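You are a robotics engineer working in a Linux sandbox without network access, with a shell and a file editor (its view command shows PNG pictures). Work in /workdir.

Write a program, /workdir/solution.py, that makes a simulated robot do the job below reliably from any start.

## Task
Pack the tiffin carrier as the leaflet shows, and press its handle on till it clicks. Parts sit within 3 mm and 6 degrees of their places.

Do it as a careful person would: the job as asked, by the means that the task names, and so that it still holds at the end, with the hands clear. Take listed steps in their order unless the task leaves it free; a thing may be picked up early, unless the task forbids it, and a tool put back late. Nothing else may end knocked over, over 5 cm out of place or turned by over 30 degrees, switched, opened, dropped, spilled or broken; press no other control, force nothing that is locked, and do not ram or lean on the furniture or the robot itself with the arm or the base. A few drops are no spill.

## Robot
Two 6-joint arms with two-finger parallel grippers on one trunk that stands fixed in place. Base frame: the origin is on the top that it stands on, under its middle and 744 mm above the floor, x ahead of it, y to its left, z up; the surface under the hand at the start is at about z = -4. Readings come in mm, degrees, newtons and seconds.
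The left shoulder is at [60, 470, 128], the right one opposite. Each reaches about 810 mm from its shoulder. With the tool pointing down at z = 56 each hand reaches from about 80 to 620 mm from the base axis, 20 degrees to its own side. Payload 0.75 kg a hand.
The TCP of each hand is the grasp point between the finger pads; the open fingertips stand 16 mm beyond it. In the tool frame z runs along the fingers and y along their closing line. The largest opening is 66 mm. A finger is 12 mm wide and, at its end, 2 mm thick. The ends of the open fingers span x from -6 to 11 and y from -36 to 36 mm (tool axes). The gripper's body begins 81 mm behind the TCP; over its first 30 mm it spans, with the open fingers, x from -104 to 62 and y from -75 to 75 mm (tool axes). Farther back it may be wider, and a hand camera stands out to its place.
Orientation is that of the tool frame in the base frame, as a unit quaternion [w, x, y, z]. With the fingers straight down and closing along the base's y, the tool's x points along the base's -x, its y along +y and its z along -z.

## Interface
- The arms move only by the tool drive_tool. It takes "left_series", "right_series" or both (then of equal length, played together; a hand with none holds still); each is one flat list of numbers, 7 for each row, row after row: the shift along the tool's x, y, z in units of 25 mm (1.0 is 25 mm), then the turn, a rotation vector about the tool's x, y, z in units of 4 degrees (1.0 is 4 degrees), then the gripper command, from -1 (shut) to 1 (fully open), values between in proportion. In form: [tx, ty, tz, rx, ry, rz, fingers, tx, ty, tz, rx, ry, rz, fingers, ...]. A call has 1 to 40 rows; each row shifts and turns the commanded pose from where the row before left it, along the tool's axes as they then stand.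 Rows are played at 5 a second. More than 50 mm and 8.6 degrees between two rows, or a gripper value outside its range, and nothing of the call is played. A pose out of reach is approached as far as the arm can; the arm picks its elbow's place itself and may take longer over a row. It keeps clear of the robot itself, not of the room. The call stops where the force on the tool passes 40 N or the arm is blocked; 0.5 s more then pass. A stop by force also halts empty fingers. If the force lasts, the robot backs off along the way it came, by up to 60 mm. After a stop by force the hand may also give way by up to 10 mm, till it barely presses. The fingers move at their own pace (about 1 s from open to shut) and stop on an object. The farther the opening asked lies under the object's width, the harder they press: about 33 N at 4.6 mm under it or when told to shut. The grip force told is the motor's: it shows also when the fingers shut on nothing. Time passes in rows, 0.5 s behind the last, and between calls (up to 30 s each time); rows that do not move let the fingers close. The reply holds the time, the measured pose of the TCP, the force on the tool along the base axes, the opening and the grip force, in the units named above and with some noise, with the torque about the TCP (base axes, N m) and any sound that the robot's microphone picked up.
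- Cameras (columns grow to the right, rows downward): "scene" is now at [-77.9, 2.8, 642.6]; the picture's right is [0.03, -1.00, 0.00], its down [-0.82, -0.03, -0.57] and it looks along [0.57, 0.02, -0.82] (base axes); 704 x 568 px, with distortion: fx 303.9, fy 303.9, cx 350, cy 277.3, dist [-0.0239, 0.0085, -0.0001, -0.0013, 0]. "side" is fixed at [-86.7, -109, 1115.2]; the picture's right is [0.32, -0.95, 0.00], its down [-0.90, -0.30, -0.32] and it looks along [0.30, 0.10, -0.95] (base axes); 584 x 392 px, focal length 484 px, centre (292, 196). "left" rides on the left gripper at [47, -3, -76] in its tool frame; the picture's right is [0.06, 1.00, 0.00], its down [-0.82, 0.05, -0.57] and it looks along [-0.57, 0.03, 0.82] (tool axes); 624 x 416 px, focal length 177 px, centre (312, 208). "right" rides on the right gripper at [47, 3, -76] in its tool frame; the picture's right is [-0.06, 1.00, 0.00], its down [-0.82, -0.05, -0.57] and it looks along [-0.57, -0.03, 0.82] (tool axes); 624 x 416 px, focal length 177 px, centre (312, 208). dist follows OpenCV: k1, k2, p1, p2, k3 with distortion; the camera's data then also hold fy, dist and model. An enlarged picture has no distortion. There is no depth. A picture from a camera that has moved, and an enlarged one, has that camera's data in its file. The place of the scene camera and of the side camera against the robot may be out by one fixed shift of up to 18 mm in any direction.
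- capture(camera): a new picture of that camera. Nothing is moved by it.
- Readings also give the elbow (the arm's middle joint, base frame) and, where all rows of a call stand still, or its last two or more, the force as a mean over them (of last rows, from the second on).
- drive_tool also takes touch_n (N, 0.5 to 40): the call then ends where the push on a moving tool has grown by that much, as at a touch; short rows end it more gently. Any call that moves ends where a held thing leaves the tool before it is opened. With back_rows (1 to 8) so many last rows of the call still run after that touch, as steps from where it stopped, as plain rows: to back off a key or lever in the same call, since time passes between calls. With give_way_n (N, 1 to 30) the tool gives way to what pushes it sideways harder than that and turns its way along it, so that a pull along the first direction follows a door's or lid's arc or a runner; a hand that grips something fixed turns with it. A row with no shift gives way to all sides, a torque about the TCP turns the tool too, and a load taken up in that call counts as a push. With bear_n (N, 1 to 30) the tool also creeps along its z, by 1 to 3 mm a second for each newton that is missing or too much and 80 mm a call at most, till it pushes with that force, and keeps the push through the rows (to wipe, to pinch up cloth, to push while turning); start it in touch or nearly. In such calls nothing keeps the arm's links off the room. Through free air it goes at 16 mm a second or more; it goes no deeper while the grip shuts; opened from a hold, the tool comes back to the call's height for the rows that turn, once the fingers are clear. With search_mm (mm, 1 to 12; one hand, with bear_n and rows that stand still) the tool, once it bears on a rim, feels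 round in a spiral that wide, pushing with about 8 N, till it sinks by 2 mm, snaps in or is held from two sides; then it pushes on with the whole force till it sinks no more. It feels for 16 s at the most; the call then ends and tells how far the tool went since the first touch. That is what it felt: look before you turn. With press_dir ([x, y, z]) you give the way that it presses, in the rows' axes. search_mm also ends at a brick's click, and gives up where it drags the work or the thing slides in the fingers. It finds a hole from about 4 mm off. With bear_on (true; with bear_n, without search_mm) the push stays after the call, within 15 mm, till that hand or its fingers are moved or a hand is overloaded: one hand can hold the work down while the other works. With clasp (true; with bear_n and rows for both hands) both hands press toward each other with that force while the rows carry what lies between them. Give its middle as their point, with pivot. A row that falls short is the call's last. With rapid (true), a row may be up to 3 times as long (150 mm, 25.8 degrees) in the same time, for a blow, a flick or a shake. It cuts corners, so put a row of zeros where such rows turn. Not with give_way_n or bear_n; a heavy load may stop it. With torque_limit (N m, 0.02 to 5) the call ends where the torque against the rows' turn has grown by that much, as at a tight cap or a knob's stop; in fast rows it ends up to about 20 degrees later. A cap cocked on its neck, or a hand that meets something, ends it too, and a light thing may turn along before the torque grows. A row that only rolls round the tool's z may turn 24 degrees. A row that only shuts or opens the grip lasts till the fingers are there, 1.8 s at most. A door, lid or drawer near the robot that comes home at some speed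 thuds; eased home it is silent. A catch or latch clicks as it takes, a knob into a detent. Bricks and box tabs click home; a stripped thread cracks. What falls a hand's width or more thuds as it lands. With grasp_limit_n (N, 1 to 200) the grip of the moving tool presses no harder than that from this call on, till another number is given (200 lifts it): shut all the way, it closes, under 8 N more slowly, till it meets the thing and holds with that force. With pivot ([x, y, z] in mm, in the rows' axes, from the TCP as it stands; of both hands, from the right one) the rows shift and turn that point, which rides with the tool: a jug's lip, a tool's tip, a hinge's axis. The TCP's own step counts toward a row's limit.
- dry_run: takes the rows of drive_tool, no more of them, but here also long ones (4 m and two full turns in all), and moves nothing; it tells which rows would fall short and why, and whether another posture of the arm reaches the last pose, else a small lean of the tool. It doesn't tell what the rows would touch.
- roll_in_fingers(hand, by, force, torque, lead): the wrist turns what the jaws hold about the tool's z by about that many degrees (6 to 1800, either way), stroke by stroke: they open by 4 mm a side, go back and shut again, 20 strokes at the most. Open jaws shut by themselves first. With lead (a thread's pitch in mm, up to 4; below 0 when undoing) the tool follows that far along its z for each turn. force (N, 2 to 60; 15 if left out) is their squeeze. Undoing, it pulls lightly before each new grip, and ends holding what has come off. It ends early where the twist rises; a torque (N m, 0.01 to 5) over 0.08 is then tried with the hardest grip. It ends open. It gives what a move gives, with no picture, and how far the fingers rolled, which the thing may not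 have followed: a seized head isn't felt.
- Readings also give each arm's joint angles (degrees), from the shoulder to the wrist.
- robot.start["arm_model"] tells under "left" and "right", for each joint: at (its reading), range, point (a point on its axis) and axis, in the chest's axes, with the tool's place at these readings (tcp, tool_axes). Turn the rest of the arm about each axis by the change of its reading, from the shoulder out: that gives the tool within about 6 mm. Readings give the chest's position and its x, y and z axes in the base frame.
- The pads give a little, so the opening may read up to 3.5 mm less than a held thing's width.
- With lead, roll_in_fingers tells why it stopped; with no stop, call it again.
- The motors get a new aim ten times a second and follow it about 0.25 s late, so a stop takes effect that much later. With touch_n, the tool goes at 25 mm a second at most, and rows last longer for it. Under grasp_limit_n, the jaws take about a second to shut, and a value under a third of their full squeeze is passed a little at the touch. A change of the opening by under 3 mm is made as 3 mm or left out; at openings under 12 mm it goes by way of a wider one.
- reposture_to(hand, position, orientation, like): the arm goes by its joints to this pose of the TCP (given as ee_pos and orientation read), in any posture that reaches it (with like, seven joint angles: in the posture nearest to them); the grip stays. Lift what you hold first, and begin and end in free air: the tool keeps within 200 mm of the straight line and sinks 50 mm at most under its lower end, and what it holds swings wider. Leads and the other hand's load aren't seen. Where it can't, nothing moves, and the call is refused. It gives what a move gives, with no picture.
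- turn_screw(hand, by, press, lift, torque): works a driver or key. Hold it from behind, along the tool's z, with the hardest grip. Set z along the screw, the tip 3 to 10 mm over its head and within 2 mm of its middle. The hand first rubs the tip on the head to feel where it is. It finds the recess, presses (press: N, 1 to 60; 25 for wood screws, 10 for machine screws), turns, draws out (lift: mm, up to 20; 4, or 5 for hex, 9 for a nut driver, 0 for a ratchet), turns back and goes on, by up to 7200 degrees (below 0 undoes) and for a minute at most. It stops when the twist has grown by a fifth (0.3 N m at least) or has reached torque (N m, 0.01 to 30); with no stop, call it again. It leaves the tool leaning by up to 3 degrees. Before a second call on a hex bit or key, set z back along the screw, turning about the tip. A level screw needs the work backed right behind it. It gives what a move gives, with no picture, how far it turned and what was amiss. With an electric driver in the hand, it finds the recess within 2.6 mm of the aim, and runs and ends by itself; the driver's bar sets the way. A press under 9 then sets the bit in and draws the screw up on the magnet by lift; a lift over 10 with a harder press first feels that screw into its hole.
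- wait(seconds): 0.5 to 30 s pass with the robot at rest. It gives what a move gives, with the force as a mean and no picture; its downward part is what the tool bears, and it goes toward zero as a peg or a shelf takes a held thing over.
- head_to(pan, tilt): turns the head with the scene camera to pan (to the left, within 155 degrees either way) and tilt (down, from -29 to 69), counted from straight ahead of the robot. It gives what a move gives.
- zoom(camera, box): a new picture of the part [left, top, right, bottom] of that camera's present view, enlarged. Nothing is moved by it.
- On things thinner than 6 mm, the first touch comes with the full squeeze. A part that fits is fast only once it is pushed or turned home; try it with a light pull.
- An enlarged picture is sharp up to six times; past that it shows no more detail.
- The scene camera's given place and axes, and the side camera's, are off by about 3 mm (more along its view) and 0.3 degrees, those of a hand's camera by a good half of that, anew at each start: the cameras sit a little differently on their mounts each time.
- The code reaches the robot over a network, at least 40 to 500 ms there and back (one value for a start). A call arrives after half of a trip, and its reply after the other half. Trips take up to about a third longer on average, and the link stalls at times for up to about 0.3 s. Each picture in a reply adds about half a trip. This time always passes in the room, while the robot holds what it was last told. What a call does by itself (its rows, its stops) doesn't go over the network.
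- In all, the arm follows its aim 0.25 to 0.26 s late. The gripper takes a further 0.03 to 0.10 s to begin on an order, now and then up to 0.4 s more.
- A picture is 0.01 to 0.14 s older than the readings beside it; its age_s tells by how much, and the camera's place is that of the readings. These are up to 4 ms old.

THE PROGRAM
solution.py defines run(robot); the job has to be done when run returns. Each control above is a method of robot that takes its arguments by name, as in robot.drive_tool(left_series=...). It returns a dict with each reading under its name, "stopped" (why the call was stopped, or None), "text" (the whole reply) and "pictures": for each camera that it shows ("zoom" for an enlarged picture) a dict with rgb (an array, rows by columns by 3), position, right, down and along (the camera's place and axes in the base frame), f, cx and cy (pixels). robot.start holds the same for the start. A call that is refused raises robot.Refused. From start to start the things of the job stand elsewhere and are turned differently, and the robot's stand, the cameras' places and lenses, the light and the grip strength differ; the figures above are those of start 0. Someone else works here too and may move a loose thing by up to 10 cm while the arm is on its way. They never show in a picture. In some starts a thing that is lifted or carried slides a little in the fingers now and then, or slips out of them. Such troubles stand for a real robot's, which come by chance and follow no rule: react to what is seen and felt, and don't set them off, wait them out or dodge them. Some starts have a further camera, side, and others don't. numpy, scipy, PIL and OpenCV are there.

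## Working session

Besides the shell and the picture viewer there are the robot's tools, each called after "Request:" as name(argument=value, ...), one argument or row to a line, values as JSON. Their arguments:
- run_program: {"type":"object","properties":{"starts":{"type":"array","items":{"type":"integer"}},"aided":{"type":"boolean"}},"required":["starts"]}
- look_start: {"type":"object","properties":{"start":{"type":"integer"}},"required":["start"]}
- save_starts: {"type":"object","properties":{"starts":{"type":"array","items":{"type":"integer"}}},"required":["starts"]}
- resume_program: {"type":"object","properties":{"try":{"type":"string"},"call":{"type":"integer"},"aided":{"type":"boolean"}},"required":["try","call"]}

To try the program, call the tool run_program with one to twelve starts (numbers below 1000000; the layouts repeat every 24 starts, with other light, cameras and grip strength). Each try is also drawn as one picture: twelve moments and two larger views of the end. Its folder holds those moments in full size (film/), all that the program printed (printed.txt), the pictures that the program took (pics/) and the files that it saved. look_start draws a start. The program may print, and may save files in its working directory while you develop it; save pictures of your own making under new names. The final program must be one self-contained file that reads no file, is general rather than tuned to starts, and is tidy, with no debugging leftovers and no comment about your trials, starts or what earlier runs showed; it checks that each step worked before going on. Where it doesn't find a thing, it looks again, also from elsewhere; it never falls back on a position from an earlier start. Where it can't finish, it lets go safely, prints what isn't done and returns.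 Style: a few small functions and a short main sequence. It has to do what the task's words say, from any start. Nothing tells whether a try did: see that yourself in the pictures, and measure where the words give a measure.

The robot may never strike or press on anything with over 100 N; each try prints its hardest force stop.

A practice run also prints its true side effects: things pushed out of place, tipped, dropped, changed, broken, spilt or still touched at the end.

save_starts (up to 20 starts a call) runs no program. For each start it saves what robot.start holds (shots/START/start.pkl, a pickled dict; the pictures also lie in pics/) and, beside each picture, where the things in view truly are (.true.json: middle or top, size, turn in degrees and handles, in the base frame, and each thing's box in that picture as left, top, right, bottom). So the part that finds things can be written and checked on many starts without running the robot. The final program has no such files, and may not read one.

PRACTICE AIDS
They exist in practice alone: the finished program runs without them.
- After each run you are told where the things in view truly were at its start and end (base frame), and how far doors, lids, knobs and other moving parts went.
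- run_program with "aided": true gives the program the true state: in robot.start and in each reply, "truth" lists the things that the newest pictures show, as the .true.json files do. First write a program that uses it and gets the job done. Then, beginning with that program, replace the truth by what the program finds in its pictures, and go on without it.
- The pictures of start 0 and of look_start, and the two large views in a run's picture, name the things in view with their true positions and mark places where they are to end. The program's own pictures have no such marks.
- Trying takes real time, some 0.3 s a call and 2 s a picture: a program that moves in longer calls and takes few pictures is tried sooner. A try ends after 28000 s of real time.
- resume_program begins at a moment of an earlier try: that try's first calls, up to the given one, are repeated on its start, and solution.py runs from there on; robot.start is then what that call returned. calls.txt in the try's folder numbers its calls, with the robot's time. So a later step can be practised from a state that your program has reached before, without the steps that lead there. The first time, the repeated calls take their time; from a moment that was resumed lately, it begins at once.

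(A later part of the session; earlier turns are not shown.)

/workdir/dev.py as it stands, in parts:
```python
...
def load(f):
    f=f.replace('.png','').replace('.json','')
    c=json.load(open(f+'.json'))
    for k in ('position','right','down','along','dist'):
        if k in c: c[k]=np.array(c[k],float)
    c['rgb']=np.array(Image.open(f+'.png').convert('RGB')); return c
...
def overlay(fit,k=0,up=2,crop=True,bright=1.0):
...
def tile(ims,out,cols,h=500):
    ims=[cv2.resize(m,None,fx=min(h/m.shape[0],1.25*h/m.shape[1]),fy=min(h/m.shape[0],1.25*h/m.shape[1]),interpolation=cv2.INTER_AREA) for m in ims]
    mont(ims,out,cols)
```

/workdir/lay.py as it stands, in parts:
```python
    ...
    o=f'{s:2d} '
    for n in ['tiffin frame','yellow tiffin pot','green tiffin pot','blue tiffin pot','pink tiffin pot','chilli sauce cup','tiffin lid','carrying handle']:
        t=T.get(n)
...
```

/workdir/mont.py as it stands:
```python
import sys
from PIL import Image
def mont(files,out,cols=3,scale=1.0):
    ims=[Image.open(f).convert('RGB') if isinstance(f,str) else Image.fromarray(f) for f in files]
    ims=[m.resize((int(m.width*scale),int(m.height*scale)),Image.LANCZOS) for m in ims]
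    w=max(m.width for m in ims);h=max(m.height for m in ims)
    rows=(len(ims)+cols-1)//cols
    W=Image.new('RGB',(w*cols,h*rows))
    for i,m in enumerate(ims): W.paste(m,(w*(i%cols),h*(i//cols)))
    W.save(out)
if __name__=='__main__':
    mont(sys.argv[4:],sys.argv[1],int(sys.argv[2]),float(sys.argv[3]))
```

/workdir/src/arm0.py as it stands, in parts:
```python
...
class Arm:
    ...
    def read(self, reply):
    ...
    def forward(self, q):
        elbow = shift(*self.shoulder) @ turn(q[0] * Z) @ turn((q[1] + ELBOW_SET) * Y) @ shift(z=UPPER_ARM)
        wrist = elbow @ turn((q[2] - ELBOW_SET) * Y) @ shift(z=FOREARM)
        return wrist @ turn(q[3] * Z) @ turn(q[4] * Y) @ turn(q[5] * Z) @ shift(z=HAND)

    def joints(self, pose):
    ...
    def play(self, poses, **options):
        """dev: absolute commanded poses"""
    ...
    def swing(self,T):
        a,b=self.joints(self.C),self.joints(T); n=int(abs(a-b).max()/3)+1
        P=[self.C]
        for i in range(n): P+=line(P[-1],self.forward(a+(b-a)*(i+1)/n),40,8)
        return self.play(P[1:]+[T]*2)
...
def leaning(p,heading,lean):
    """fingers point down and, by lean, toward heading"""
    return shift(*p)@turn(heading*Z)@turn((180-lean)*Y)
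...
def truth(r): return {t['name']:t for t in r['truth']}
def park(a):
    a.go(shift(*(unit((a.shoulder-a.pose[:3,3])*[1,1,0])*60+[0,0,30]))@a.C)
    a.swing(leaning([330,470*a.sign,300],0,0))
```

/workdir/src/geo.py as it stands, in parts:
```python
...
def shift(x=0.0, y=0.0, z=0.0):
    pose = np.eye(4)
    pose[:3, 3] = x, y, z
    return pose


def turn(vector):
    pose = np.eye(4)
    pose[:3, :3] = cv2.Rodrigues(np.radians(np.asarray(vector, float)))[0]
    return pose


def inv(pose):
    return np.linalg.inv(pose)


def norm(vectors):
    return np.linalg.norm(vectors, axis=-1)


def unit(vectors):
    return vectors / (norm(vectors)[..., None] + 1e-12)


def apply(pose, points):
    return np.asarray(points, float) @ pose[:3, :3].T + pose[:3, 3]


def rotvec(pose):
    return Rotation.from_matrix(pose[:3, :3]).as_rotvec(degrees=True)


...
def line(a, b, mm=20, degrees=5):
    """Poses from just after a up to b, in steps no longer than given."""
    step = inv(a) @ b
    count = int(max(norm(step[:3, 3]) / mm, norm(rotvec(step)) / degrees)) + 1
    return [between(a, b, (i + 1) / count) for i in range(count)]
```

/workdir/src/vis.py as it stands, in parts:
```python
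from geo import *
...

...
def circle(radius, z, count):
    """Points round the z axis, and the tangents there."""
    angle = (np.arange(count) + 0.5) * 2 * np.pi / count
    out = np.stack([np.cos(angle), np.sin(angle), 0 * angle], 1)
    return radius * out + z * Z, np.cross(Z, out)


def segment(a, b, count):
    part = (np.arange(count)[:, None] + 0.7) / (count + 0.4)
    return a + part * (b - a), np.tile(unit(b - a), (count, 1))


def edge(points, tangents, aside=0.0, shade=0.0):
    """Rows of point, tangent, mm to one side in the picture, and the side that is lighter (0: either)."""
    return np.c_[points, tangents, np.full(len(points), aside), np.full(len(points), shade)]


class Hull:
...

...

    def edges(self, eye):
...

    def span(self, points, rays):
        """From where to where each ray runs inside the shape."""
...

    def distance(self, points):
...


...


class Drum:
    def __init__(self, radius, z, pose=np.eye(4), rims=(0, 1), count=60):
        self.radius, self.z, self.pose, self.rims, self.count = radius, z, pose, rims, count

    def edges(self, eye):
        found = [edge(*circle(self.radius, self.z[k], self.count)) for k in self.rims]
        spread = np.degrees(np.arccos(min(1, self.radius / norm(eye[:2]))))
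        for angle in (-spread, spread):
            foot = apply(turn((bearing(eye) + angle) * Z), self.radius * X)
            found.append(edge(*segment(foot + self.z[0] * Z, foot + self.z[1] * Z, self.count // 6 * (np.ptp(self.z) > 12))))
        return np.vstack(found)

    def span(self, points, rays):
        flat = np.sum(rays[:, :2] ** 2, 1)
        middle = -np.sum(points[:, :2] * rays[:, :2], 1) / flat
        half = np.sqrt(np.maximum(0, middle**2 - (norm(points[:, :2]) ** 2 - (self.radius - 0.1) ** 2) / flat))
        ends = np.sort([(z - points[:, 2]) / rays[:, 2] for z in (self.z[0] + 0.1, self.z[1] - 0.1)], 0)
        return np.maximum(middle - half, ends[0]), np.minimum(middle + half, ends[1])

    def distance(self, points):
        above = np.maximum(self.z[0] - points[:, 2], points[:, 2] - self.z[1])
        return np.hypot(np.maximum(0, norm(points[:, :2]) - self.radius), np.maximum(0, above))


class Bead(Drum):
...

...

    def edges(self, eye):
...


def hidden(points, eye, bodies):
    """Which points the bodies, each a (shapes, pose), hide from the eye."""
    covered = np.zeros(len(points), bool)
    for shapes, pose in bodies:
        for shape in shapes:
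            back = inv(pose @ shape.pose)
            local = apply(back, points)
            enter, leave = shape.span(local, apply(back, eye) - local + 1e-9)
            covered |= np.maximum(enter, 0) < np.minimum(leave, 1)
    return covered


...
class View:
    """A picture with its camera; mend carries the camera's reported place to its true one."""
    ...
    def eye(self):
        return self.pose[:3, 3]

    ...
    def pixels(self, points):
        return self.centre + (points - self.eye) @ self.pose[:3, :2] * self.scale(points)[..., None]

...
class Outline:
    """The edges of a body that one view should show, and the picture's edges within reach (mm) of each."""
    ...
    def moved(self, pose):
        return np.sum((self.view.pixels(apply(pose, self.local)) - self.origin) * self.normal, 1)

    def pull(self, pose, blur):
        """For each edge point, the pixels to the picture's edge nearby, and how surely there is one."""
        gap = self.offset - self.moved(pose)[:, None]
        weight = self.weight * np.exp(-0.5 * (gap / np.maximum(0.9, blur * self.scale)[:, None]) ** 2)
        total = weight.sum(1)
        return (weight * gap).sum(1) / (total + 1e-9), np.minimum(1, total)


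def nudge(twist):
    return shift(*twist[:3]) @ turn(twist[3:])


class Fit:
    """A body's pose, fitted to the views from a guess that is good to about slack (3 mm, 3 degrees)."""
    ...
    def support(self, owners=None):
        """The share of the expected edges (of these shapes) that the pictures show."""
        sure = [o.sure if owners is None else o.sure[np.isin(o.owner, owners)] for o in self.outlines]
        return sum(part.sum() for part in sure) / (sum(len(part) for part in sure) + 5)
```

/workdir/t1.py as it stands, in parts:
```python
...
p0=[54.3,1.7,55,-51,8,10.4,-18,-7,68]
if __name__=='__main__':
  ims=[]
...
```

View /workdir/pics/m.png

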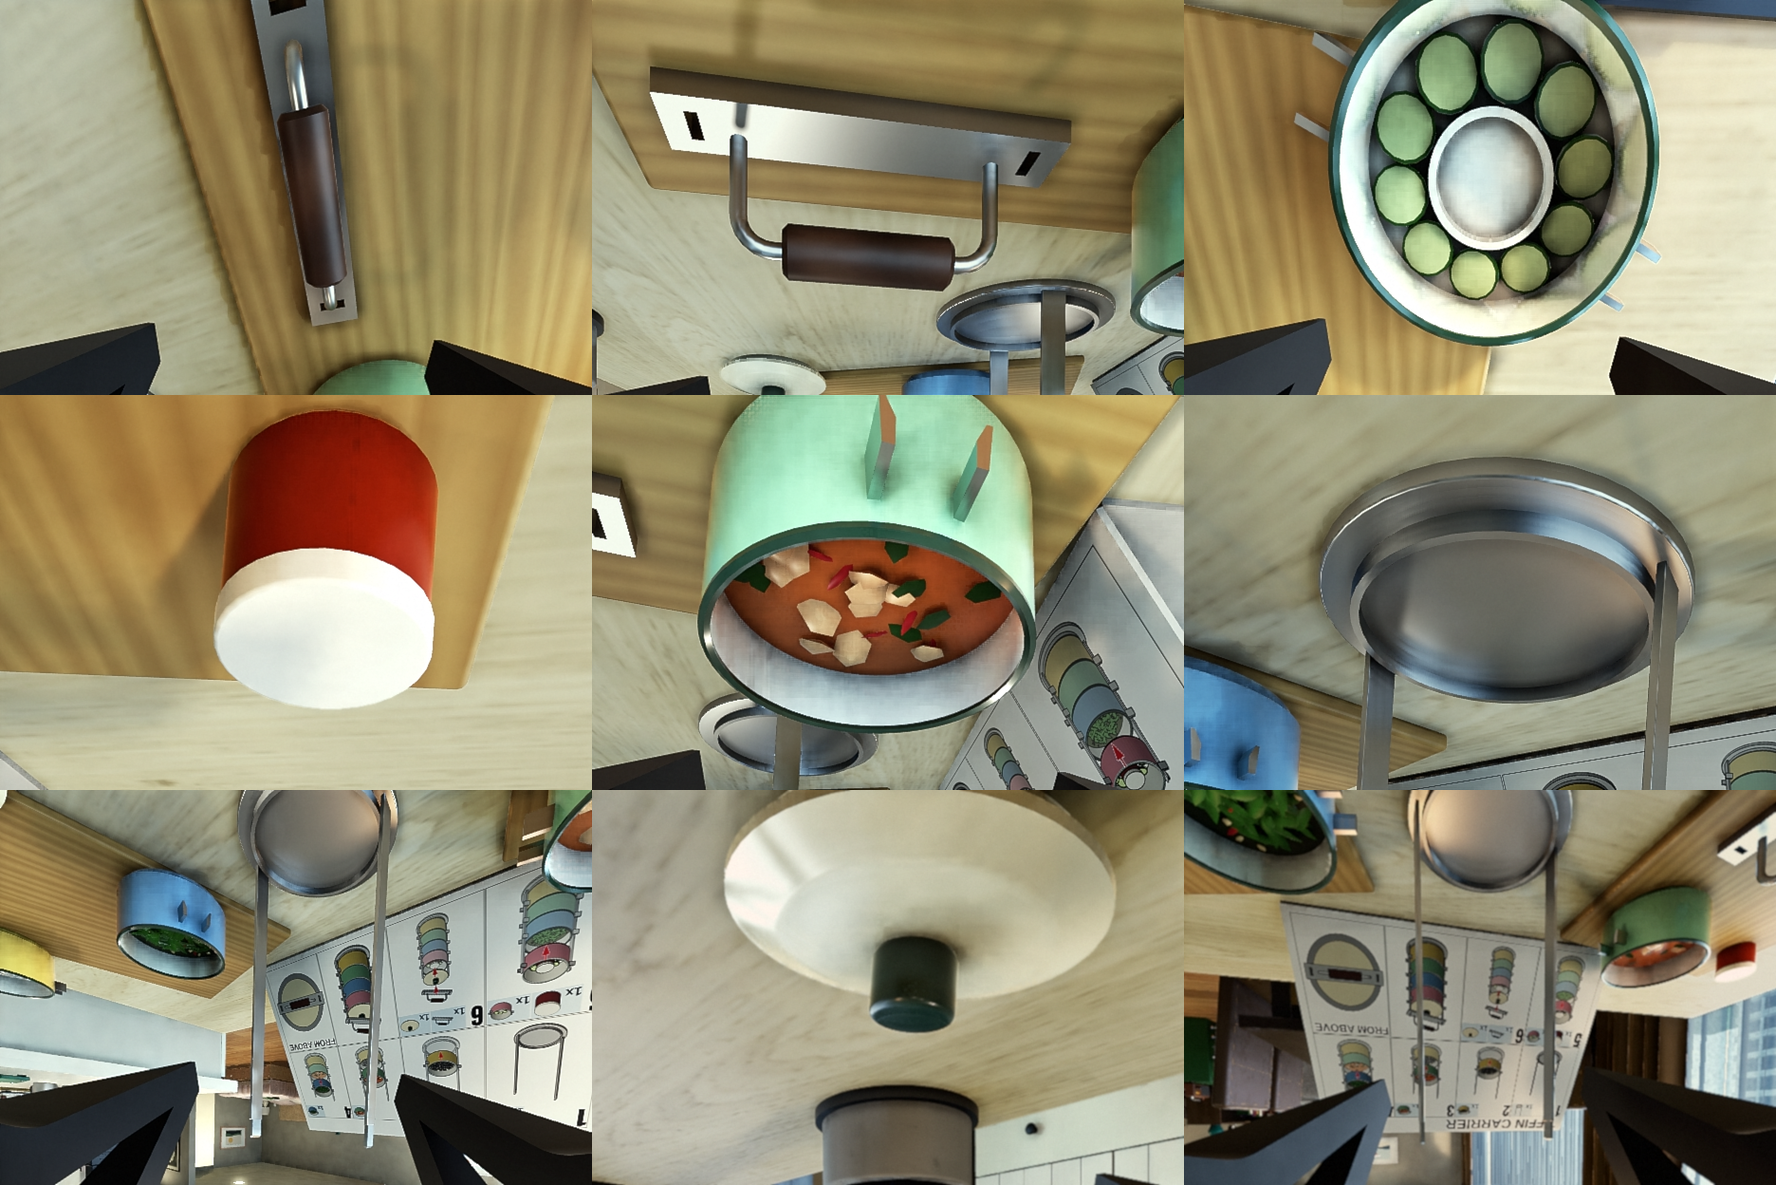

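```bash
cd /workdir; python3 - <<'E'
s=open('src/vis.py').read()
a=s.index('class Block:'); b=s.index('class Drum:')
s=s[:a]+'''class Hull:
    """A convex solid with these corners."""

    def __init__(self, corners, pitch=3.0):
        hull, found = ConvexHull(np.array(corners, float)), []
        self.planes, self.pose = np.unique(hull.equations.round(6), axis=0), np.eye(4)
        for i, neighbours in enumerate(hull.neighbors):
            for j in neighbours[neighbours > i]:
                if hull.equations[i, :3] @ hull.equations[j, :3] < 0.85:
                    a, b = hull.points[np.intersect1d(hull.simplices[i], hull.simplices[j])]
                    found.append(edge(*segment(a, b, round(norm(b - a) / pitch))))
        self.creases = np.vstack(found)

    def edges(self, eye):
        return self.creases

    def span(self, points, rays):
        """From where to where each ray runs inside the shape."""
        rate = rays @ self.planes[:, :3].T
        meets = -(points @ self.planes[:, :3].T + self.planes[:, 3] + 0.1) / rate
        return np.where(rate < 0, meets, -np.inf).max(1), np.where(rate > 0, meets, np.inf).min(1)

    def distance(self, points):
        return (points @ self.planes[:, :3].T + self.planes[:, 3]).max(1)


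def block(x, y, z, pitch=3.0):
    return Hull(list(product(x, y, z)), pitch)


'''+s[b:]
a=s.index('class Bead(Drum)'); b=s.index('def hidden')
s=s[:a]+'''class Bead(Drum):
    """The dark rim of a pot: a ring of this half width and half height, with its top at z = 0."""

    def __init__(self, radius, width, height, p=1.2):
        super().__init__(radius - width, (-2 * height, -height))
        self.middle, self.half, self.p = circle(radius, -height, 120), (width, height), p

    def edges(self, eye):
        points, tangents = self.middle
        up = abs(unit(np.cross(tangents, eye - points))[:, 2])
        aside = np.linalg.norm(np.c_[np.sqrt(1 - up**2), up] * self.half, self.p, axis=1)
        return np.vstack([edge(points, tangents, side * aside, side) for side in (-1, 1)])


'''+s[b:]
s=s.replace('from geo import *','from geo import *\nfrom itertools import product\nfrom scipy.spatial import ConvexHull')
s=s.replace("int(np.ptp(self.z) / 3)","self.count // 6 * (np.ptp(self.z) > 12)")
open('src/vis.py','w').write(s)
E
cat > calib.py <<'E'
from dev import *
from vis import *
from scipy.spatial import cKDTree
S=(-1,1)
def pot(R,a,b,p,W,zb,yi,yo,z0,z1,zc,yc,x1):
    return [Bead(R,a,b,p),Drum(W,(zb,-2*b),rims=(0,))]+[Hull([(sx*x,sy*y,z) for x in (54.6,x1) for y,z in ((yi,z1),(yo,z1),(yo,z0),(yc,z0),(yi,zc))],2.2) for sx in S for sy in S]
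def frame(R,h,ro,ri,hr,xi,xo,w,zs,wt,H):
    return [Drum(R,(0,h),count=100),Drum(ro,(h,hr),count=100),Drum(ri,(h,hr),rims=(1,),count=100)]+[block((s*xi,s*xo),(-w,w),(h,zs),4) for s in S]+[block((s*xi,s*xo),(-wt,wt),(zs,H),2) for s in S]
def handle(L,w,h,si,so,sw,gr,gl,gz,lx,lr):
    return [block((-L,L),(-w,w),(0,h)),Drum(gr,(-gl,gl),shift(z=gz)@turn(90*Y),count=60,rims=())]+[block((s*si,s*so),(-sw,sw),(h-.5,h),1.5) for s in S]+[Drum(lr,(h,36),shift(s*lx),rims=(),count=40) for s in S]+[Drum(gr-1,(-gl-1.5,gl+1.5),shift(z=gz)@turn(90*Y),count=12)]
def lid(R,z0,z1,kr,k0,k1):
    return [Drum(R,(z0,z1),count=90),Drum(kr,(k0,k1),count=40)]
def cup(R,z0,H,r):
    return [Drum(R,(z0,H)),Drum(r,(0,z0),rims=(0,))]
def well(ro,ri,z1,z0):
    return [Drum(ro,(z0,z1),rims=(1,)),Drum(ri,(z0,z1),rims=(1,))]
M={'pot':(pot,dict(R=54.4,a=1.4,b=1.5,p=1.2,W=55,zb=-50,yi=7.6,yo=10.4,z0=-22,z1=-9,zc=-18,yc=9.6,x1=68),['x1','zc','yc'],28.5),
 'frame':(frame,dict(R=66,h=5,ro=55,ri=52,hr=11,xi=57.5,xo=60.5,w=6,zs=241,wt=5,H=259.5),['R'],-130.5),
 'handle':(handle,dict(L=70,w=13,h=8,si=57,so=61.5,sw=6,gr=9,gl=26,gz=48,lx=42,lr=2.8),['L'],-28.5),
 'lid':(lid,dict(R=55,z0=6,z1=8,kr=11,k0=16,k1=35.5),['R','k1'],-18),
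 'cup':(cup,dict(R=22,z0=28,H=33.6,r=21),['R'],-17)}
def data(kind):
    D=[]; dz=M[kind][3]
    def pose(t): return shift(*t['centre'])@turn(t['yaw']*Z)@shift(z=dz)
    T={t['name']:t for t in json.load(open('runs/008_start1/truth.json'))}; idx=pickle.load(open('runs/008_start1/log.pkl','rb'))[0]
    for (n,side,P,q),f in zip(idx,sorted(glob.glob('runs/008_start1/pics/*zoom.png'))):
        if kind in n: D.append(([View(load(f))],pose(T[n]),(side,P,q)))
    names=['tiffin frame','yellow tiffin pot','green tiffin pot','blue tiffin pot','pink tiffin pot','chilli sauce cup','tiffin lid','carrying handle']
    for s in ((0,7,14,18) if kind=='pot' else (0,5,7,14,15,18,30,11)):
        T={t['name']:t for t in json.load(open(f'runs/007_start{s}/truth.json'))}; fs=sorted(glob.glob(f'runs/007_start{s}/pics/*zoom.png'))
        for n,f in zip(names,fs[2:]):
            if kind in n: D.append(([View(load(g)) for g in ([f]+fs[10:12] if kind=='frame' else [f])],pose(T[n]),s))
    return D
def solve(kind):
    fn,p,fixed,_=M[kind]; p=dict(p); D=data(kind); poses=[]; sh=fn(**p)
    for vs,g,tag in D:
        ray=unit(g[:3,3]-vs[0].eye); e1=unit(np.cross(ray,vs[0].pose[:3,0])); e2=np.cross(ray,e1)
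        fs=[Fit(sh,g,vs[:1],[12,12,12,4,4,4],reach=6,start=[*g[:3,:3].T@(a*e1+b*e2),0,0,0]) for a in(-20,-10,0,10,20) for b in(-12,0,12)]
        f=max(fs,key=lambda f:f.support()); poses.append(Fit(sh,f.pose,vs,[12,12,12,4,4,4],reach=4).pose)
    keys=[k for k in p if k not in fixed]
    for blur in (1.5,1.5,1,1,.7,.7,.5,.5,.35,.35,.25,.25,.25,.25):
        sh=fn(**p); alt=[fn(**{**p,k:p[k]+1e-3}) for k in keys]; A=np.eye(len(keys))*1.; B=np.zeros(len(keys)); keep=[]
        for i,(vs,g,tag) in enumerate(D):
            H=np.diag([.01]*6+[0]*len(keys)); b=np.zeros(len(H))
            for v in vs:
                o=Outline(v,sh,poses[i],(),3*blur); gap,w=o.pull(poses[i],blur)
                J=[o.moved(poses[i]@nudge(e))/.01 for e in .01*np.eye(6)]
                def rows(shs):
                    R=[]
                    for s in shs:
                        e=s.edges(apply(inv(poses[i]@s.pose),v.eye)); R.append(np.c_[apply(s.pose,e[:,:3]),e[:,6]])
                    return np.vstack(R)
                r0=rows(sh)[o.seen]
                for a in alt:
                    r=rows(a); d,j=cKDTree(r).query(r0); r=r[j]
                    J.append((d<.02)*(np.sum((v.pixels(apply(poses[i],r[:,:3]))-o.origin)*o.normal,1)+(r[:,3]-r0[:,3])*o.scale)/1e-3)
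                J=np.array(J); H+=(J*w)@J.T; b+=(J*w)@gap
            Hi=inv(H[:6,:6]); A+=H[6:,6:]-H[6:,:6]@Hi@H[:6,6:]; B+=b[6:]-H[6:,:6]@Hi@b[:6]; keep.append((Hi,H,b))
        d=np.linalg.solve(A,B)
        for k,x in zip(keys,d): p[k]+=1.3*x
        if 'p' in p: p['p']=np.clip(p['p'],1,2)
        for i,(Hi,H,b) in enumerate(keep): poses[i]=poses[i]@nudge(1.3*Hi@(b[:6]-H[:6,6:]@d))
    print(kind,{k:round(float(x),2) for k,x in p.items()}); sh=fn(**p); ims=[]; out=[]
    for (vs,g,tag),P in zip(D,poses):
        f=Fit(sh,P,vs,[12,12,12,4,4,4],reach=1); ims.append(overlay(f)); out.append((tag,g,f.pose,f.support()))
        print('  ',tag if isinstance(tag,int) else tag[0],f.pose[:3,3]-g[:3,3],rotvec(f.pose@inv(g)),round(f.support(),2))
    pickle.dump((p,out,ims),open(f'pics/cal_{kind}.pkl','wb'))
if __name__=='__main__':
    np.set_printoptions(precision=1)
    for k in sys.argv[1:]: solve(k)
E
export OMP_NUM_THREADS=1 OPENBLAS_NUM_THREADS=1; time (python3 calib.py pot lid cup > a.txt & python3 calib.py frame handle > b.txt; wait); cat a.txt b.txt
```

```text
pot {'R': 53.61, 'a': 1.37, 'b': -0.36, 'p': 1.0, 'W': 54.85, 'zb': -47.78, 'yi': 9.44, 'yo': 12.69, 'z0': -20.3, 'z1': -7.34, 'zc': -18.0, 'yc': 9.6, 'x1': 68.0}
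   left [ -7.1  -7.8 -17.9] [ 7.7 -3.1 -0.7] 0.26
   left [  1.2  10.8 -10.4] [-0.4  6.   1. ] 0.34
   left [-6.1  0.6 -1.7] [ 0.1  1.9 -1.6] 0.54
   left [6.7 6.4 2. ] [ 0.7 -0.6  0.7] 0.68
   right [ 3.5 -2.5  9.3] [-1.1  8.7 -2.5] 0.61
   right [-2.9 -5.6 -7.6] [-2.   0.7 -1.5] 0.53
   right [-4.3  3.6 -0.8] [0.7 0.1 0.3] 0.64
   0 [ 4.1 -5.6  0.5] [0.1 0.2 0.2] 0.67
   0 [ 8.4 -6.8 -0.2] [-0.1  0.  -0.5] 0.62
   0 [ 6.1 -6.5  0.5] [-0.   0.  -0.4] 0.63
   0 [10.2 -5.6 -0.6] [-0.2  0.2 -0.2] 0.68
   7 [ 0.5 -8.3  0.6] [-0.   0.4  0.6] 0.61
   7 [ 1.  -9.4 -3.3] [-0.3  0.2 -0.3] 0.61
   7 [ 1.5 -9.2 -0.8] [-0.2  0.2 -0.6] 0.65
   7 [  0.8 -10.1  -3.8] [-0.2 -0.  -0.5] 0.57
   14 [2.4 9.3 7.4] [-0.1 -0.5 -0.1] 0.51
   14 [2.3 9.4 7.4] [-0.2 -0.4 -0.1] 0.54
   14 [3.8 9.  6.7] [-0.2  0.1 -0.4] 0.59
   14 [1.3 8.8 6.2] [-0.3 -0.3  0.1] 0.6
   18 [-5.1  4.6 -0.3] [-0.2  0.2 -0.1] 0.59
   18 [-8.6  4.1 -1.5] [-0.4  0.  -0.4] 0.57
   18 [-7.   4.9 -0.4] [-0.   0.   0.7] 0.61
   18 [-9.7  4.  -2.1] [-0.2 -0.1  0.4] 0.64
lid {'R': 55.0, 'z0': 10.63, 'z1': 9.86, 'kr': 12.75, 'k0': 18.91, 'k1': 35.5}
   right [ 4.4 -4.4 -1.7] [-7.7 -3.8 -0.2] 0.86
   right [ -2.  -11.5  -7.2] [-10.   -2.1  -2.1] 0.56
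   0 [ 6.  -4.8  0.1] [-0.9 -0.9  1. ] 0.72
   5 [ -6.5 -10.3  -1.7] [ 0.   0.3 -0.3] 0.77
   7 [ 1.4 -9.  -0.1] [-0.3 -0.  -0.3] 0.74
   14 [3.  9.4 7.7] [-0.7 -0.9  0.6] 0.74
   15 [-8.2  3.2  0.8] [-0.2  0.  -0.3] 0.76
   18 [-6.7  4.5 -0.1] [-1.1 -0.6  0.8] 0.69
   30 [ 4.9 -0.9  1.1] [ 0.1  0.1 -0. ] 0.69
   11 [6.3 9.7 3.7] [-0.8 -1.2  0.8] 0.7
cup {'R': 22.0, 'z0': 26.26, 'H': 31.97, 'r': 21.05}
   left [-0.2  6.6 -2.6] [ 1.2  0.9 -1.1] 0.78
   0 [12.3 -4.9 -0.9] [-0.5  0.1  0.1] 0.85
   5 [ -1.9 -12.5  -4.5] [-0.5  0.4  0. ] 0.81
   7 [ 3.6 -6.8 -3.8] [-0.2 -0.  -0.2] 0.88
   14 [ 5.8 11.3  6.8] [-0.4 -0.4  0.2] 0.75
   15 [-7.2  5.7 -1.4] [-0.4  0.2  0.3] 0.72
   18 [-5.2  6.3 -4.3] [-0.5 -0.   0.2] 0.78
   30 [8.5 0.9 0.4] [-0.5  0.2  0.1] 0.75
   11 [11.7  9.7  3.9] [-0.5 -0.4  0.1] 0.8
frame {'R': 66.0, 'h': 5.11, 'ro': 55.15, 'ri': 52.07, 'hr': 11.45, 'xi': 58.27, 'xo': 61.22, 'w': 7.73, 'zs': 244.57, 'wt': 6.06, 'H': 261.3}
   left [11.7  2.7  5.4] [-0.  -1.3  0.5] 0.69
   left [12.3  8.4  2. ] [ 0.3 -0.7  1.4] 0.65
   right [1.5 2.7 1.1] [ 0.4 -0.9 -0.8] 0.73
   right [0.4 9.7 1.4] [ 1.1 -0.7  1.4] 0.55
   right [-0.  -6.8 -7.1] [-1.2  0.5 -1.9] 0.63
   0 [ 9.4 -6.  -2.2] [-0. -0. -0.] 0.83
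   5 [ -3.3 -11.4  -6.2] [-0.   0.1 -0.7] 0.74
   7 [ 3.6 -9.5 -4.1] [-0.3  0.  -0.4] 0.72
   14 [5.1 9.  5.2] [-0.2 -0.4 -0.6] 0.77
   15 [-6.4  3.8 -2.4] [-0.1  0.1  0.6] 0.76
   18 [-5.4  4.5 -3.2] [-0.1  0.   0.4] 0.76
   30 [ 6.9 -0.9 -0.9] [ 0.  -0.1  0.7] 0.75
   11 [8.9 8.4 1.8] [ 0.2 -0.2  0.6] 0.73
handle {'L': 70.0, 'w': 13.04, 'h': 8.03, 'si': 57.27, 'so': 61.67, 'sw': 6.68, 'gr': 8.81, 'gl': 27.88, 'gz': 48.03, 'lx': 44.93, 'lr': 2.9}
   left [-0.5  8.7  2.6] [ 1.5  0.5 -0.1] 0.76
   left [-7.7 -0.6  2.1] [-0.4  1.4 -2. ] 0.89
   left [9.7 3.7 5.9] [-0.  -1.2  0.9] 0.71
   0 [ 8.6 -5.8  1.8] [-0.   0.1 -0.4] 0.81
   5 [ -5.1 -10.9  -1.7] [-0.1  0.3 -0.4] 0.72
   7 [ 1.  -9.6 -1.3] [-0.3  0.  -0.2] 0.86
   14 [2.2 9.1 8.7] [-0.1 -0.2  0. ] 0.85
   15 [-8.9  2.8  1.3] [-0.1  0.2 -0.1] 0.82
   18 [-9.2  3.2  0.2] [-0.1  0.1 -0.2] 0.72
   30 [ 4.7 -1.1  2.8] [ 0.2 -0.1 -0. ] 0.75
   11 [8.6 9.2 4. ] [-0.1 -0.4  0.2] 0.63
real	0m23.317s
user	0m41.032s
sys	0m0.359s
```

```bash
cd /workdir; sed -i "s/R=54.4,a=1.4,b=1.5,p=1.2,W=55,zb=-50,yi=7.6,yo=10.4,z0=-22,z1=-9,zc=-18,yc=9.6,x1=68),\['x1','zc','yc'\]/R=53.7,a=1.8,b=1.2,p=1.5,W=55,zb=-50,yi=9.5,yo=12.6,z0=-23,z1=-9.5,zc=-19,yc=11.8,x1=68),['x1']/; s/R=55,z0=6,z1=8,kr=11,k0=16,k1=35.5/R=55,z0=7.5,z1=9.8,kr=12.8,k0=17,k1=35.5/; s/R=66,h=5,ro=55,ri=52,hr=11,xi=57.5,xo=60.5,w=6,zs=241,wt=5,H=259.5/R=65.73,h=5,ro=55,ri=52,hr=11.3,xi=58,xo=61,w=7.7,zs=238,wt=6,H=259/" calib.py; export OMP_NUM_THREADS=1 OPENBLAS_NUM_THREADS=1; (python3 calib.py pot > a.txt & python3 calib.py frame lid > b.txt; wait); head -12 a.txt; grep '{' b.txt; python3 -c "
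from dev import *
a=pickle.load(open('pics/cal_pot.pkl','rb'))[2]; b=pickle.load(open('pics/cal_lid.pkl','rb'))[2]
tile([a[0],a[2],a[4],a[8],b[1],a[8][:300,:375]],'pics/m.png',3,520)"
```

```text
pot {'R': 53.59, 'a': 1.41, 'b': -0.28, 'p': 1.0, 'W': 54.9, 'zb': -46.4, 'yi': 9.44, 'yo': 12.53, 'z0': -18.23, 'z1': -5.92, 'zc': -13.25, 'yc': 13.4, 'x1': 68.0}
   left [-4.3  3.5 -0.8] [-1.9 -3.7  0.4] 0.67
   left [-2.7  6.2 -1. ] [1.9 1.2 0. ] 0.59
   left [-6.3  0.5 -3.2] [ 0.1  1.6 -1.8] 0.73
   left [6.8 6.4 0.5] [ 0.8 -0.8  0.8] 0.7
   right [ 2.1 -2.8  5.4] [-1.7  5.8 -2.1] 0.66
   right [-2.9 -5.9 -8.2] [-1.7  0.8 -1.6] 0.54
   right [-4.3  3.6 -2.2] [ 0.7 -0.2  0.2] 0.64
   0 [ 4.7 -6.2 -1.7] [0.  0.1 0.1] 0.7
   0 [ 9.  -6.6 -2.4] [ 0.  -0.1 -0.4] 0.68
   0 [ 6.8 -6.7 -1.8] [-0.1  0.  -0.4] 0.71
   0 [10.3 -5.4 -2.2] [-0.   0.1 -0.2] 0.72
frame {'R': 65.73, 'h': 5.09, 'ro': 54.93, 'ri': 51.85, 'hr': 11.41, 'xi': 58.03, 'xo': 60.97, 'w': 7.7, 'zs': 243.56, 'wt': 6.04, 'H': 260.24}
lid {'R': 55.0, 'z0': 10.4, 'z1': 10.31, 'kr': 12.76, 'k0': 18.93, 'k1': 35.5}
```

View /workdir/pics/m.png

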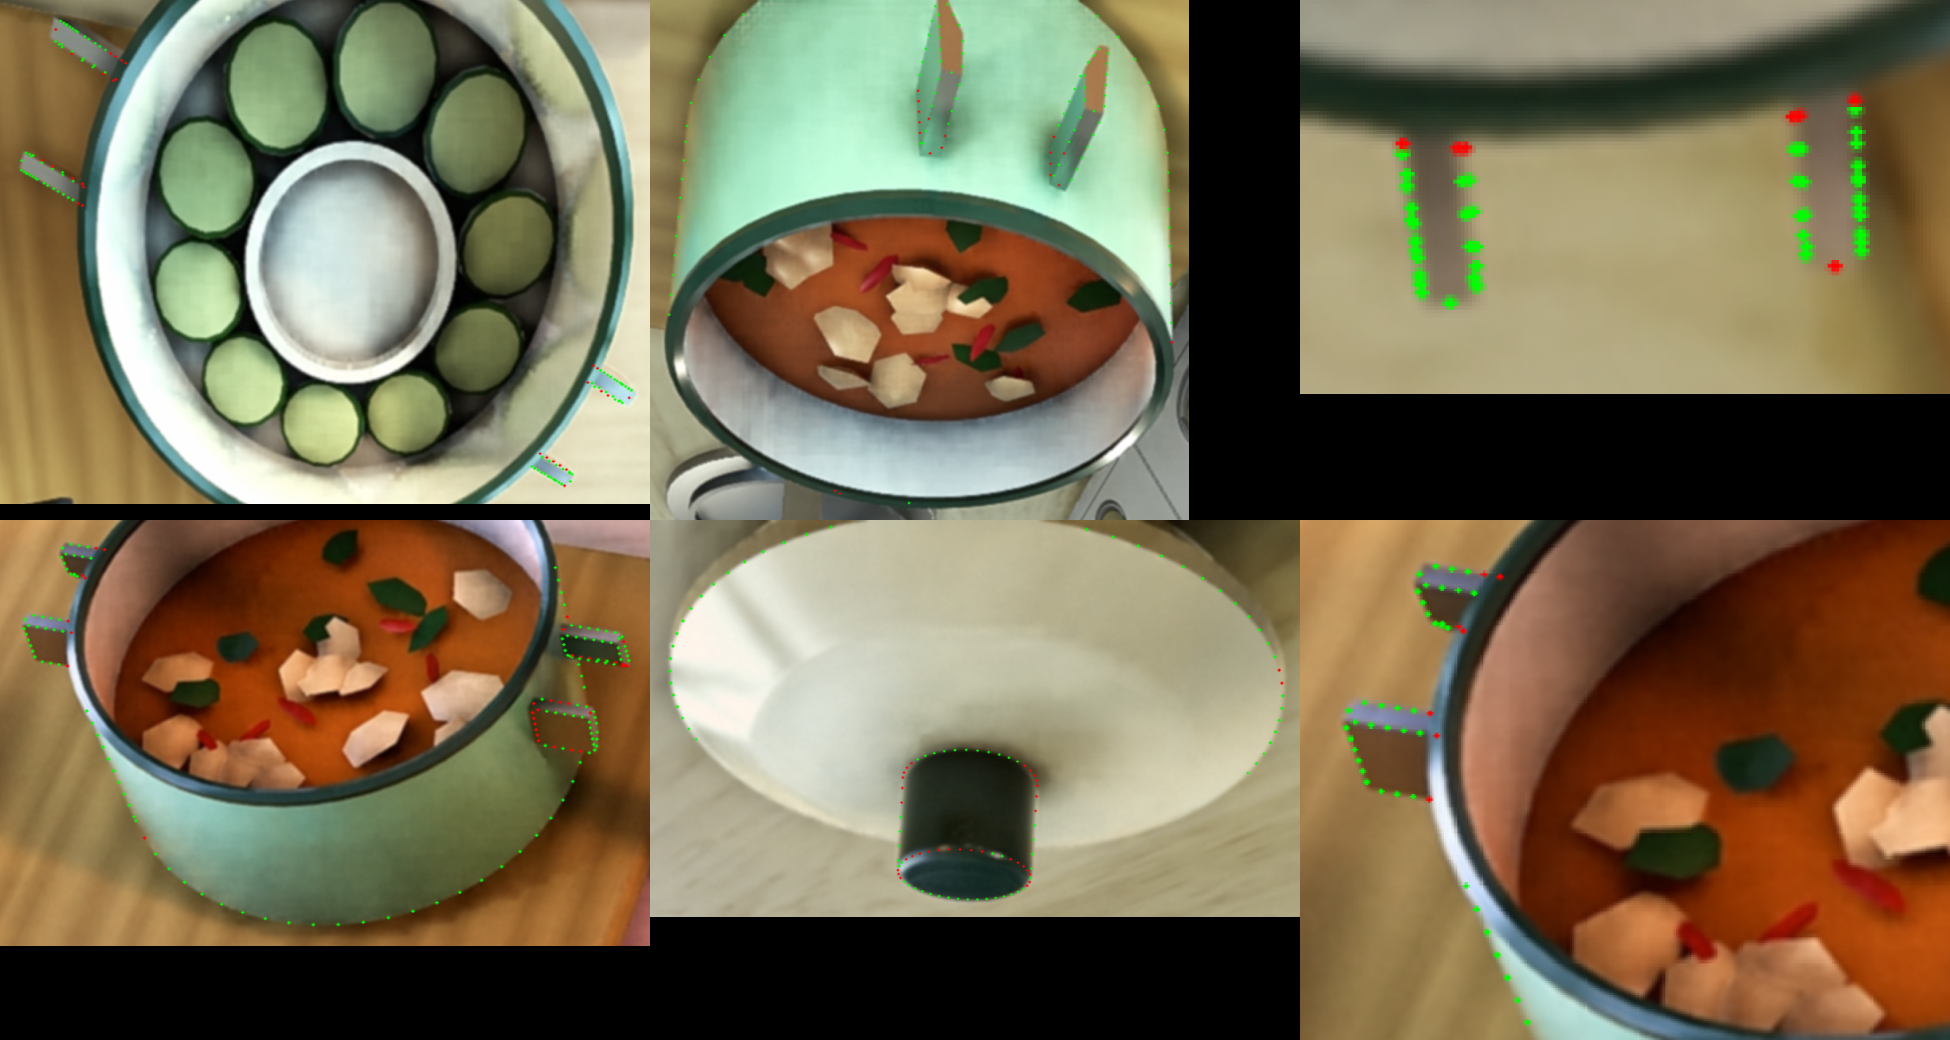

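```bash
cd /workdir; sed -i "s/R=53.7,a=1.8,b=1.2,p=1.5,W=55,zb=-50,yi=9.5,yo=12.6,z0=-23,z1=-9.5,zc=-19,yc=11.8,x1=68),\['x1'\]/R=53.7,a=1.8,b=1.2,p=1.5,W=55,zb=-50,yi=9.5,yo=12.5,z0=-22,z1=-9.5,zc=-17,yc=12,x1=68),['x1','p','yc']/; s/p\[k\]+=1.3\*x/p[k]+=x/; s/d=np.linalg.solve(A,B)/d=np.linalg.solve(A,B); d[[k in ('a','b') and blur>.6 for k in keys]]=0/; s/nudge(1.3\*Hi/nudge(Hi/" calib.py; export OMP_NUM_THREADS=1 OPENBLAS_NUM_THREADS=1; python3 calib.py pot
python3 - <<'E'
from calib import *
p,out,ims=pickle.load(open('pics/cal_pot.pkl','rb')); D=data('pot')
# food level and well size: scan circles for edge support
from itertools import product
def sup(r,z,i):
    v=D[i][0][0]; o=Outline(v,[Drum(r,(z-1,z),rims=(1,),count=120)],out[i][2],(),1); 
    e=apply(inv(out[i][2]),v.eye); q=o.local+(e-o.local)*((0-o.local[:,2])/(e[2]-o.local[:,2]))[:,None]
    return (o.pull(out[i][2],.25)[1]*(norm(q[:,:2])<51)).sum()
for name,ii in (('yellow',(4,7,11,15)),('green',(2,3,8,12)),('blue',(5,6,9,13))):
    zs=np.arange(-35,-8,.5); print(name,zs[np.argmax([sum(sup(52,z,i) for i in ii) for z in zs])])
R=[(round(sum(sup(r,z,i) for i in (0,10,14,18,22))),r,z) for r in np.arange(21,28,.25) for z in np.arange(-55,-35,.5)]
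print([tuple(map(float,x)) for x in sorted(R)[::-1][:12]])
E
```

```text
pot {'R': 53.45, 'a': 1.93, 'b': 1.34, 'p': 1.5, 'W': 54.88, 'zb': -48.82, 'yi': 9.45, 'yo': 12.67, 'z0': -21.0, 'z1': -8.38, 'zc': -14.85, 'yc': 12.0, 'x1': 68.0}
   left [-3.7  3.   3.1] [1.1 1.9 0.4] 0.72
   left [-2.7  6.1  1.8] [2.  1.3 0. ] 0.67
   left [-6.3  0.6 -0.9] [-0.   1.5 -1.8] 0.71
   left [6.7 6.3 3. ] [ 0.7 -1.   0.8] 0.74
   right [ 2.6 -3.7  0.5] [-1.   2.  -1.4] 0.61
   right [-2.9 -5.5 -6.7] [-1.9  0.8 -1.5] 0.63
   right [-4.5  3.6  0.3] [ 0.6 -0.4  0.1] 0.69
   0 [ 4.3 -5.8  1.3] [0.1 0.1 0.2] 0.76
   0 [ 8.4 -6.8  1. ] [-0.1  0.1 -0.5] 0.74
   0 [ 6.3 -6.5  1.4] [ 0.   0.1 -0.3] 0.7
   0 [10.2 -5.7  0.5] [-0.2  0.  -0.3] 0.68
   7 [ 0.6 -8.3  1.7] [-0.2  0.1  0.5] 0.74
   7 [ 0.9 -9.4 -2.1] [-0.4  0.  -0.3] 0.69
   7 [ 1.4 -9.1  0.4] [-0.3  0.  -0.5] 0.66
   7 [ 1.2 -9.6 -3.5] [-0.3  0.  -0.6] 0.67
   14 [2.1 9.6 9.2] [-0.  -0.4 -0.2] 0.71
   14 [2.8 9.6 7.9] [-0.2 -0.4 -0.1] 0.64
   14 [3.2 9.1 8.5] [-0.1 -0.3 -0.2] 0.65
   14 [1.7 9.3 6.4] [-0.3 -0.4 -0.1] 0.63
   18 [-5.1  4.7  0.8] [-0.2  0.2 -0.1] 0.75
   18 [-8.3  4.2 -0.9] [-0.2 -0.  -0.3] 0.68
   18 [-6.7  4.9  0.4] [-0.1  0.1  0.6] 0.67
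   18 [-9.5  4.2 -1.5] [-0.4  0.   0.4] 0.68
yellow -26.5
green -26.5
blue -27.0
[(413.0, 25.5, -35.5), (413.0, 22.25, -35.5), (404.0, 22.5, -35.5), (398.0, 25.75, -35.5), (331.0, 25.75, -36.0), (304.0, 22.25, -36.0), (299.0, 25.5, -36.0), (299.0, 22.5, -36.0), (285.0, 26.0, -36.0), (285.0, 22.0, -35.5), (282.0, 22.75, -35.5), (281.0, 25.25, -35.5)]
```

```bash
cd /workdir
python3 - <<'E'
from calib import *
np.set_printoptions(precision=1)
for side in ('left','right'):
  for k in ('pot','frame','handle'):
    for tag,g,P,s in pickle.load(open(f'pics/cal_{k}.pkl','rb'))[1]:
        if not isinstance(tag,int) and tag[0]==side:
            Tt=g@inv(P)@tag[1]; E=inv(tag[1])@Tt
            print(side,'q',tag[2].round(),'tool',E[:3,3],rotvec(E),'base',Tt[:3,3]-tag[1][:3,3],rotvec(Tt@inv(tag[1])))
E
```

```text
left q [-11. -30. 133.  -0.  77. -11.] tool [-0.7 -1.5  2.1] [ 1.1 -1.9  0.4] base [ 0.7 -1.5 -2.1] [-1.1 -1.9 -0.4]
left q [-34.  14.  86.   0.  76.  -5.] tool [-1.7 -2.2  1.3] [ 1.1 -2.1 -0.1] base [ 0.5 -2.8 -1.2] [-2.  -1.3 -0. ]
left q [ -4.   3. 116. -51.  65. 105.] tool [-1.2  1.7 -0. ] [-2.3 -0.1 -0.2] base [ 1.7 -0.7  0.8] [ 0.  -1.5  1.8]
left q [-59. -14. 138.  66.  40. -98.] tool [ 4.1 -4.8 -2.4] [ 1.2  0.8 -0.2] base [-5.2 -4.  -1.6] [-0.7  1.  -0.8]
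left q [ -74.    3.  127.   89.   31. -114.] tool [ 5.7 -6.2 -2.2] [ 0.8  1.1 -0.3] base [-7.7 -2.2 -3.5] [ 0.   1.3 -0.5]
left q [-82. -16. 124.  65.  45. -84.] tool [ 2.8 -6.9 -1.7] [1.5 0.3 0.2] base [-6.3 -4.  -1.8] [-0.3  0.7 -1.4]
left q [-52.  -6. 111.   3.  72. -32.] tool [-0.7 -4.8  2.2] [ 1.2 -1.  -0.2] base [-0.8 -4.8 -2.2] [-1.5 -0.5  0.1]
left q [  3. -19. 146. -60.  71. 124.] tool [1.  1.3 0.9] [-2.4  0.5  0. ] base [ 1.3 -0.2 -1.3] [ 0.4 -1.4  2. ]
left q [ -99.  -28.  149.   58.   63. -109.] tool [ 6.6 -4.5 -1.5] [0.9 1.2 0.3] base [-6.6 -2.5 -4.1] [ 0.   1.2 -0.9]
right q [  8. -20. 125.  -0.  76.   8.] tool [ 5.9  2.7 -0.4] [-1.  -2.  -1.4] base [-5.9  2.7  0.4] [ 1.  -2.   1.4]
right q [  17.    5.  112.   49.   66. -105.] tool [-5.  -4.  -1.6] [-0.3 -1.7 -1.8] base [3.6 3.1 4.6] [ 1.9 -0.8  1.5]
right q [ 73. -12. 136. -66.  43.  99.] tool [-2.9 -4.1  2.6] [ 0.4  0.6 -0.3] base [ 5.  -2.6  0.6] [-0.6  0.4 -0.1]
right q [ 71.  19.  87. -33.  56.  66.] tool [-0.4 -2.9  1. ] [-0.4  0.9 -0.7] base [ 1.8 -2.5 -0.6] [-0.4  0.9  0.8]
right q [ 91.   6. 101. -64.  67.  94.] tool [-1.3 -1.4  1. ] [1.6 1.  0. ] base [ 1.9 -0.8  0.7] [-1.1  0.7 -1.4]
right q [ 41. -14. 116.  41.  36. -54.] tool [-2.9 -2.6 -0.2] [-1.5 -1.3 -1.2] base [2.9 0.6 2.5] [ 1.2 -0.5  1.9]
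```

```bash
cd /workdir; python3 - <<'E'
from dev import *
from arm0 import *
import matplotlib; matplotlib.use('Agg'); import matplotlib.pyplot as plt
E
cat > solution.py <<'E'
import sys,pickle,json; sys.path.insert(0,'/workdir/src')
from arm0 import *
np.set_printoptions(precision=2,suppress=True,linewidth=200)
def run(robot):
    R,L=Arm(robot,'right'),Arm(robot,'left'); park(R); park(L)
    for a in (R,L):
      for p,lean in (([330,0,200],20),([560,0,150],45),([660,0,310],48)):
        T=leaning(np.add(p,[0,470*a.sign,0]),0,lean); a.swing(T); q=a.joints(T); out=[]
        for s in (2.5,-2.5,2.5):
            P=a.forward(q+s*np.array([1,1,-1,1,1,1])); a.play(line(a.C,P,10,3)+[P]*6); out.append(a.joints(a.C)-a.angles)
        print(a.side[0],p,'half',abs(out[2]-out[1])/2,'mid',(out[2]+out[1])/2)
E
```

```text
Traceback (most recent call last):
  File "<stdin>", line 3, in <module>
ModuleNotFoundError: No module named 'matplotlib'
```

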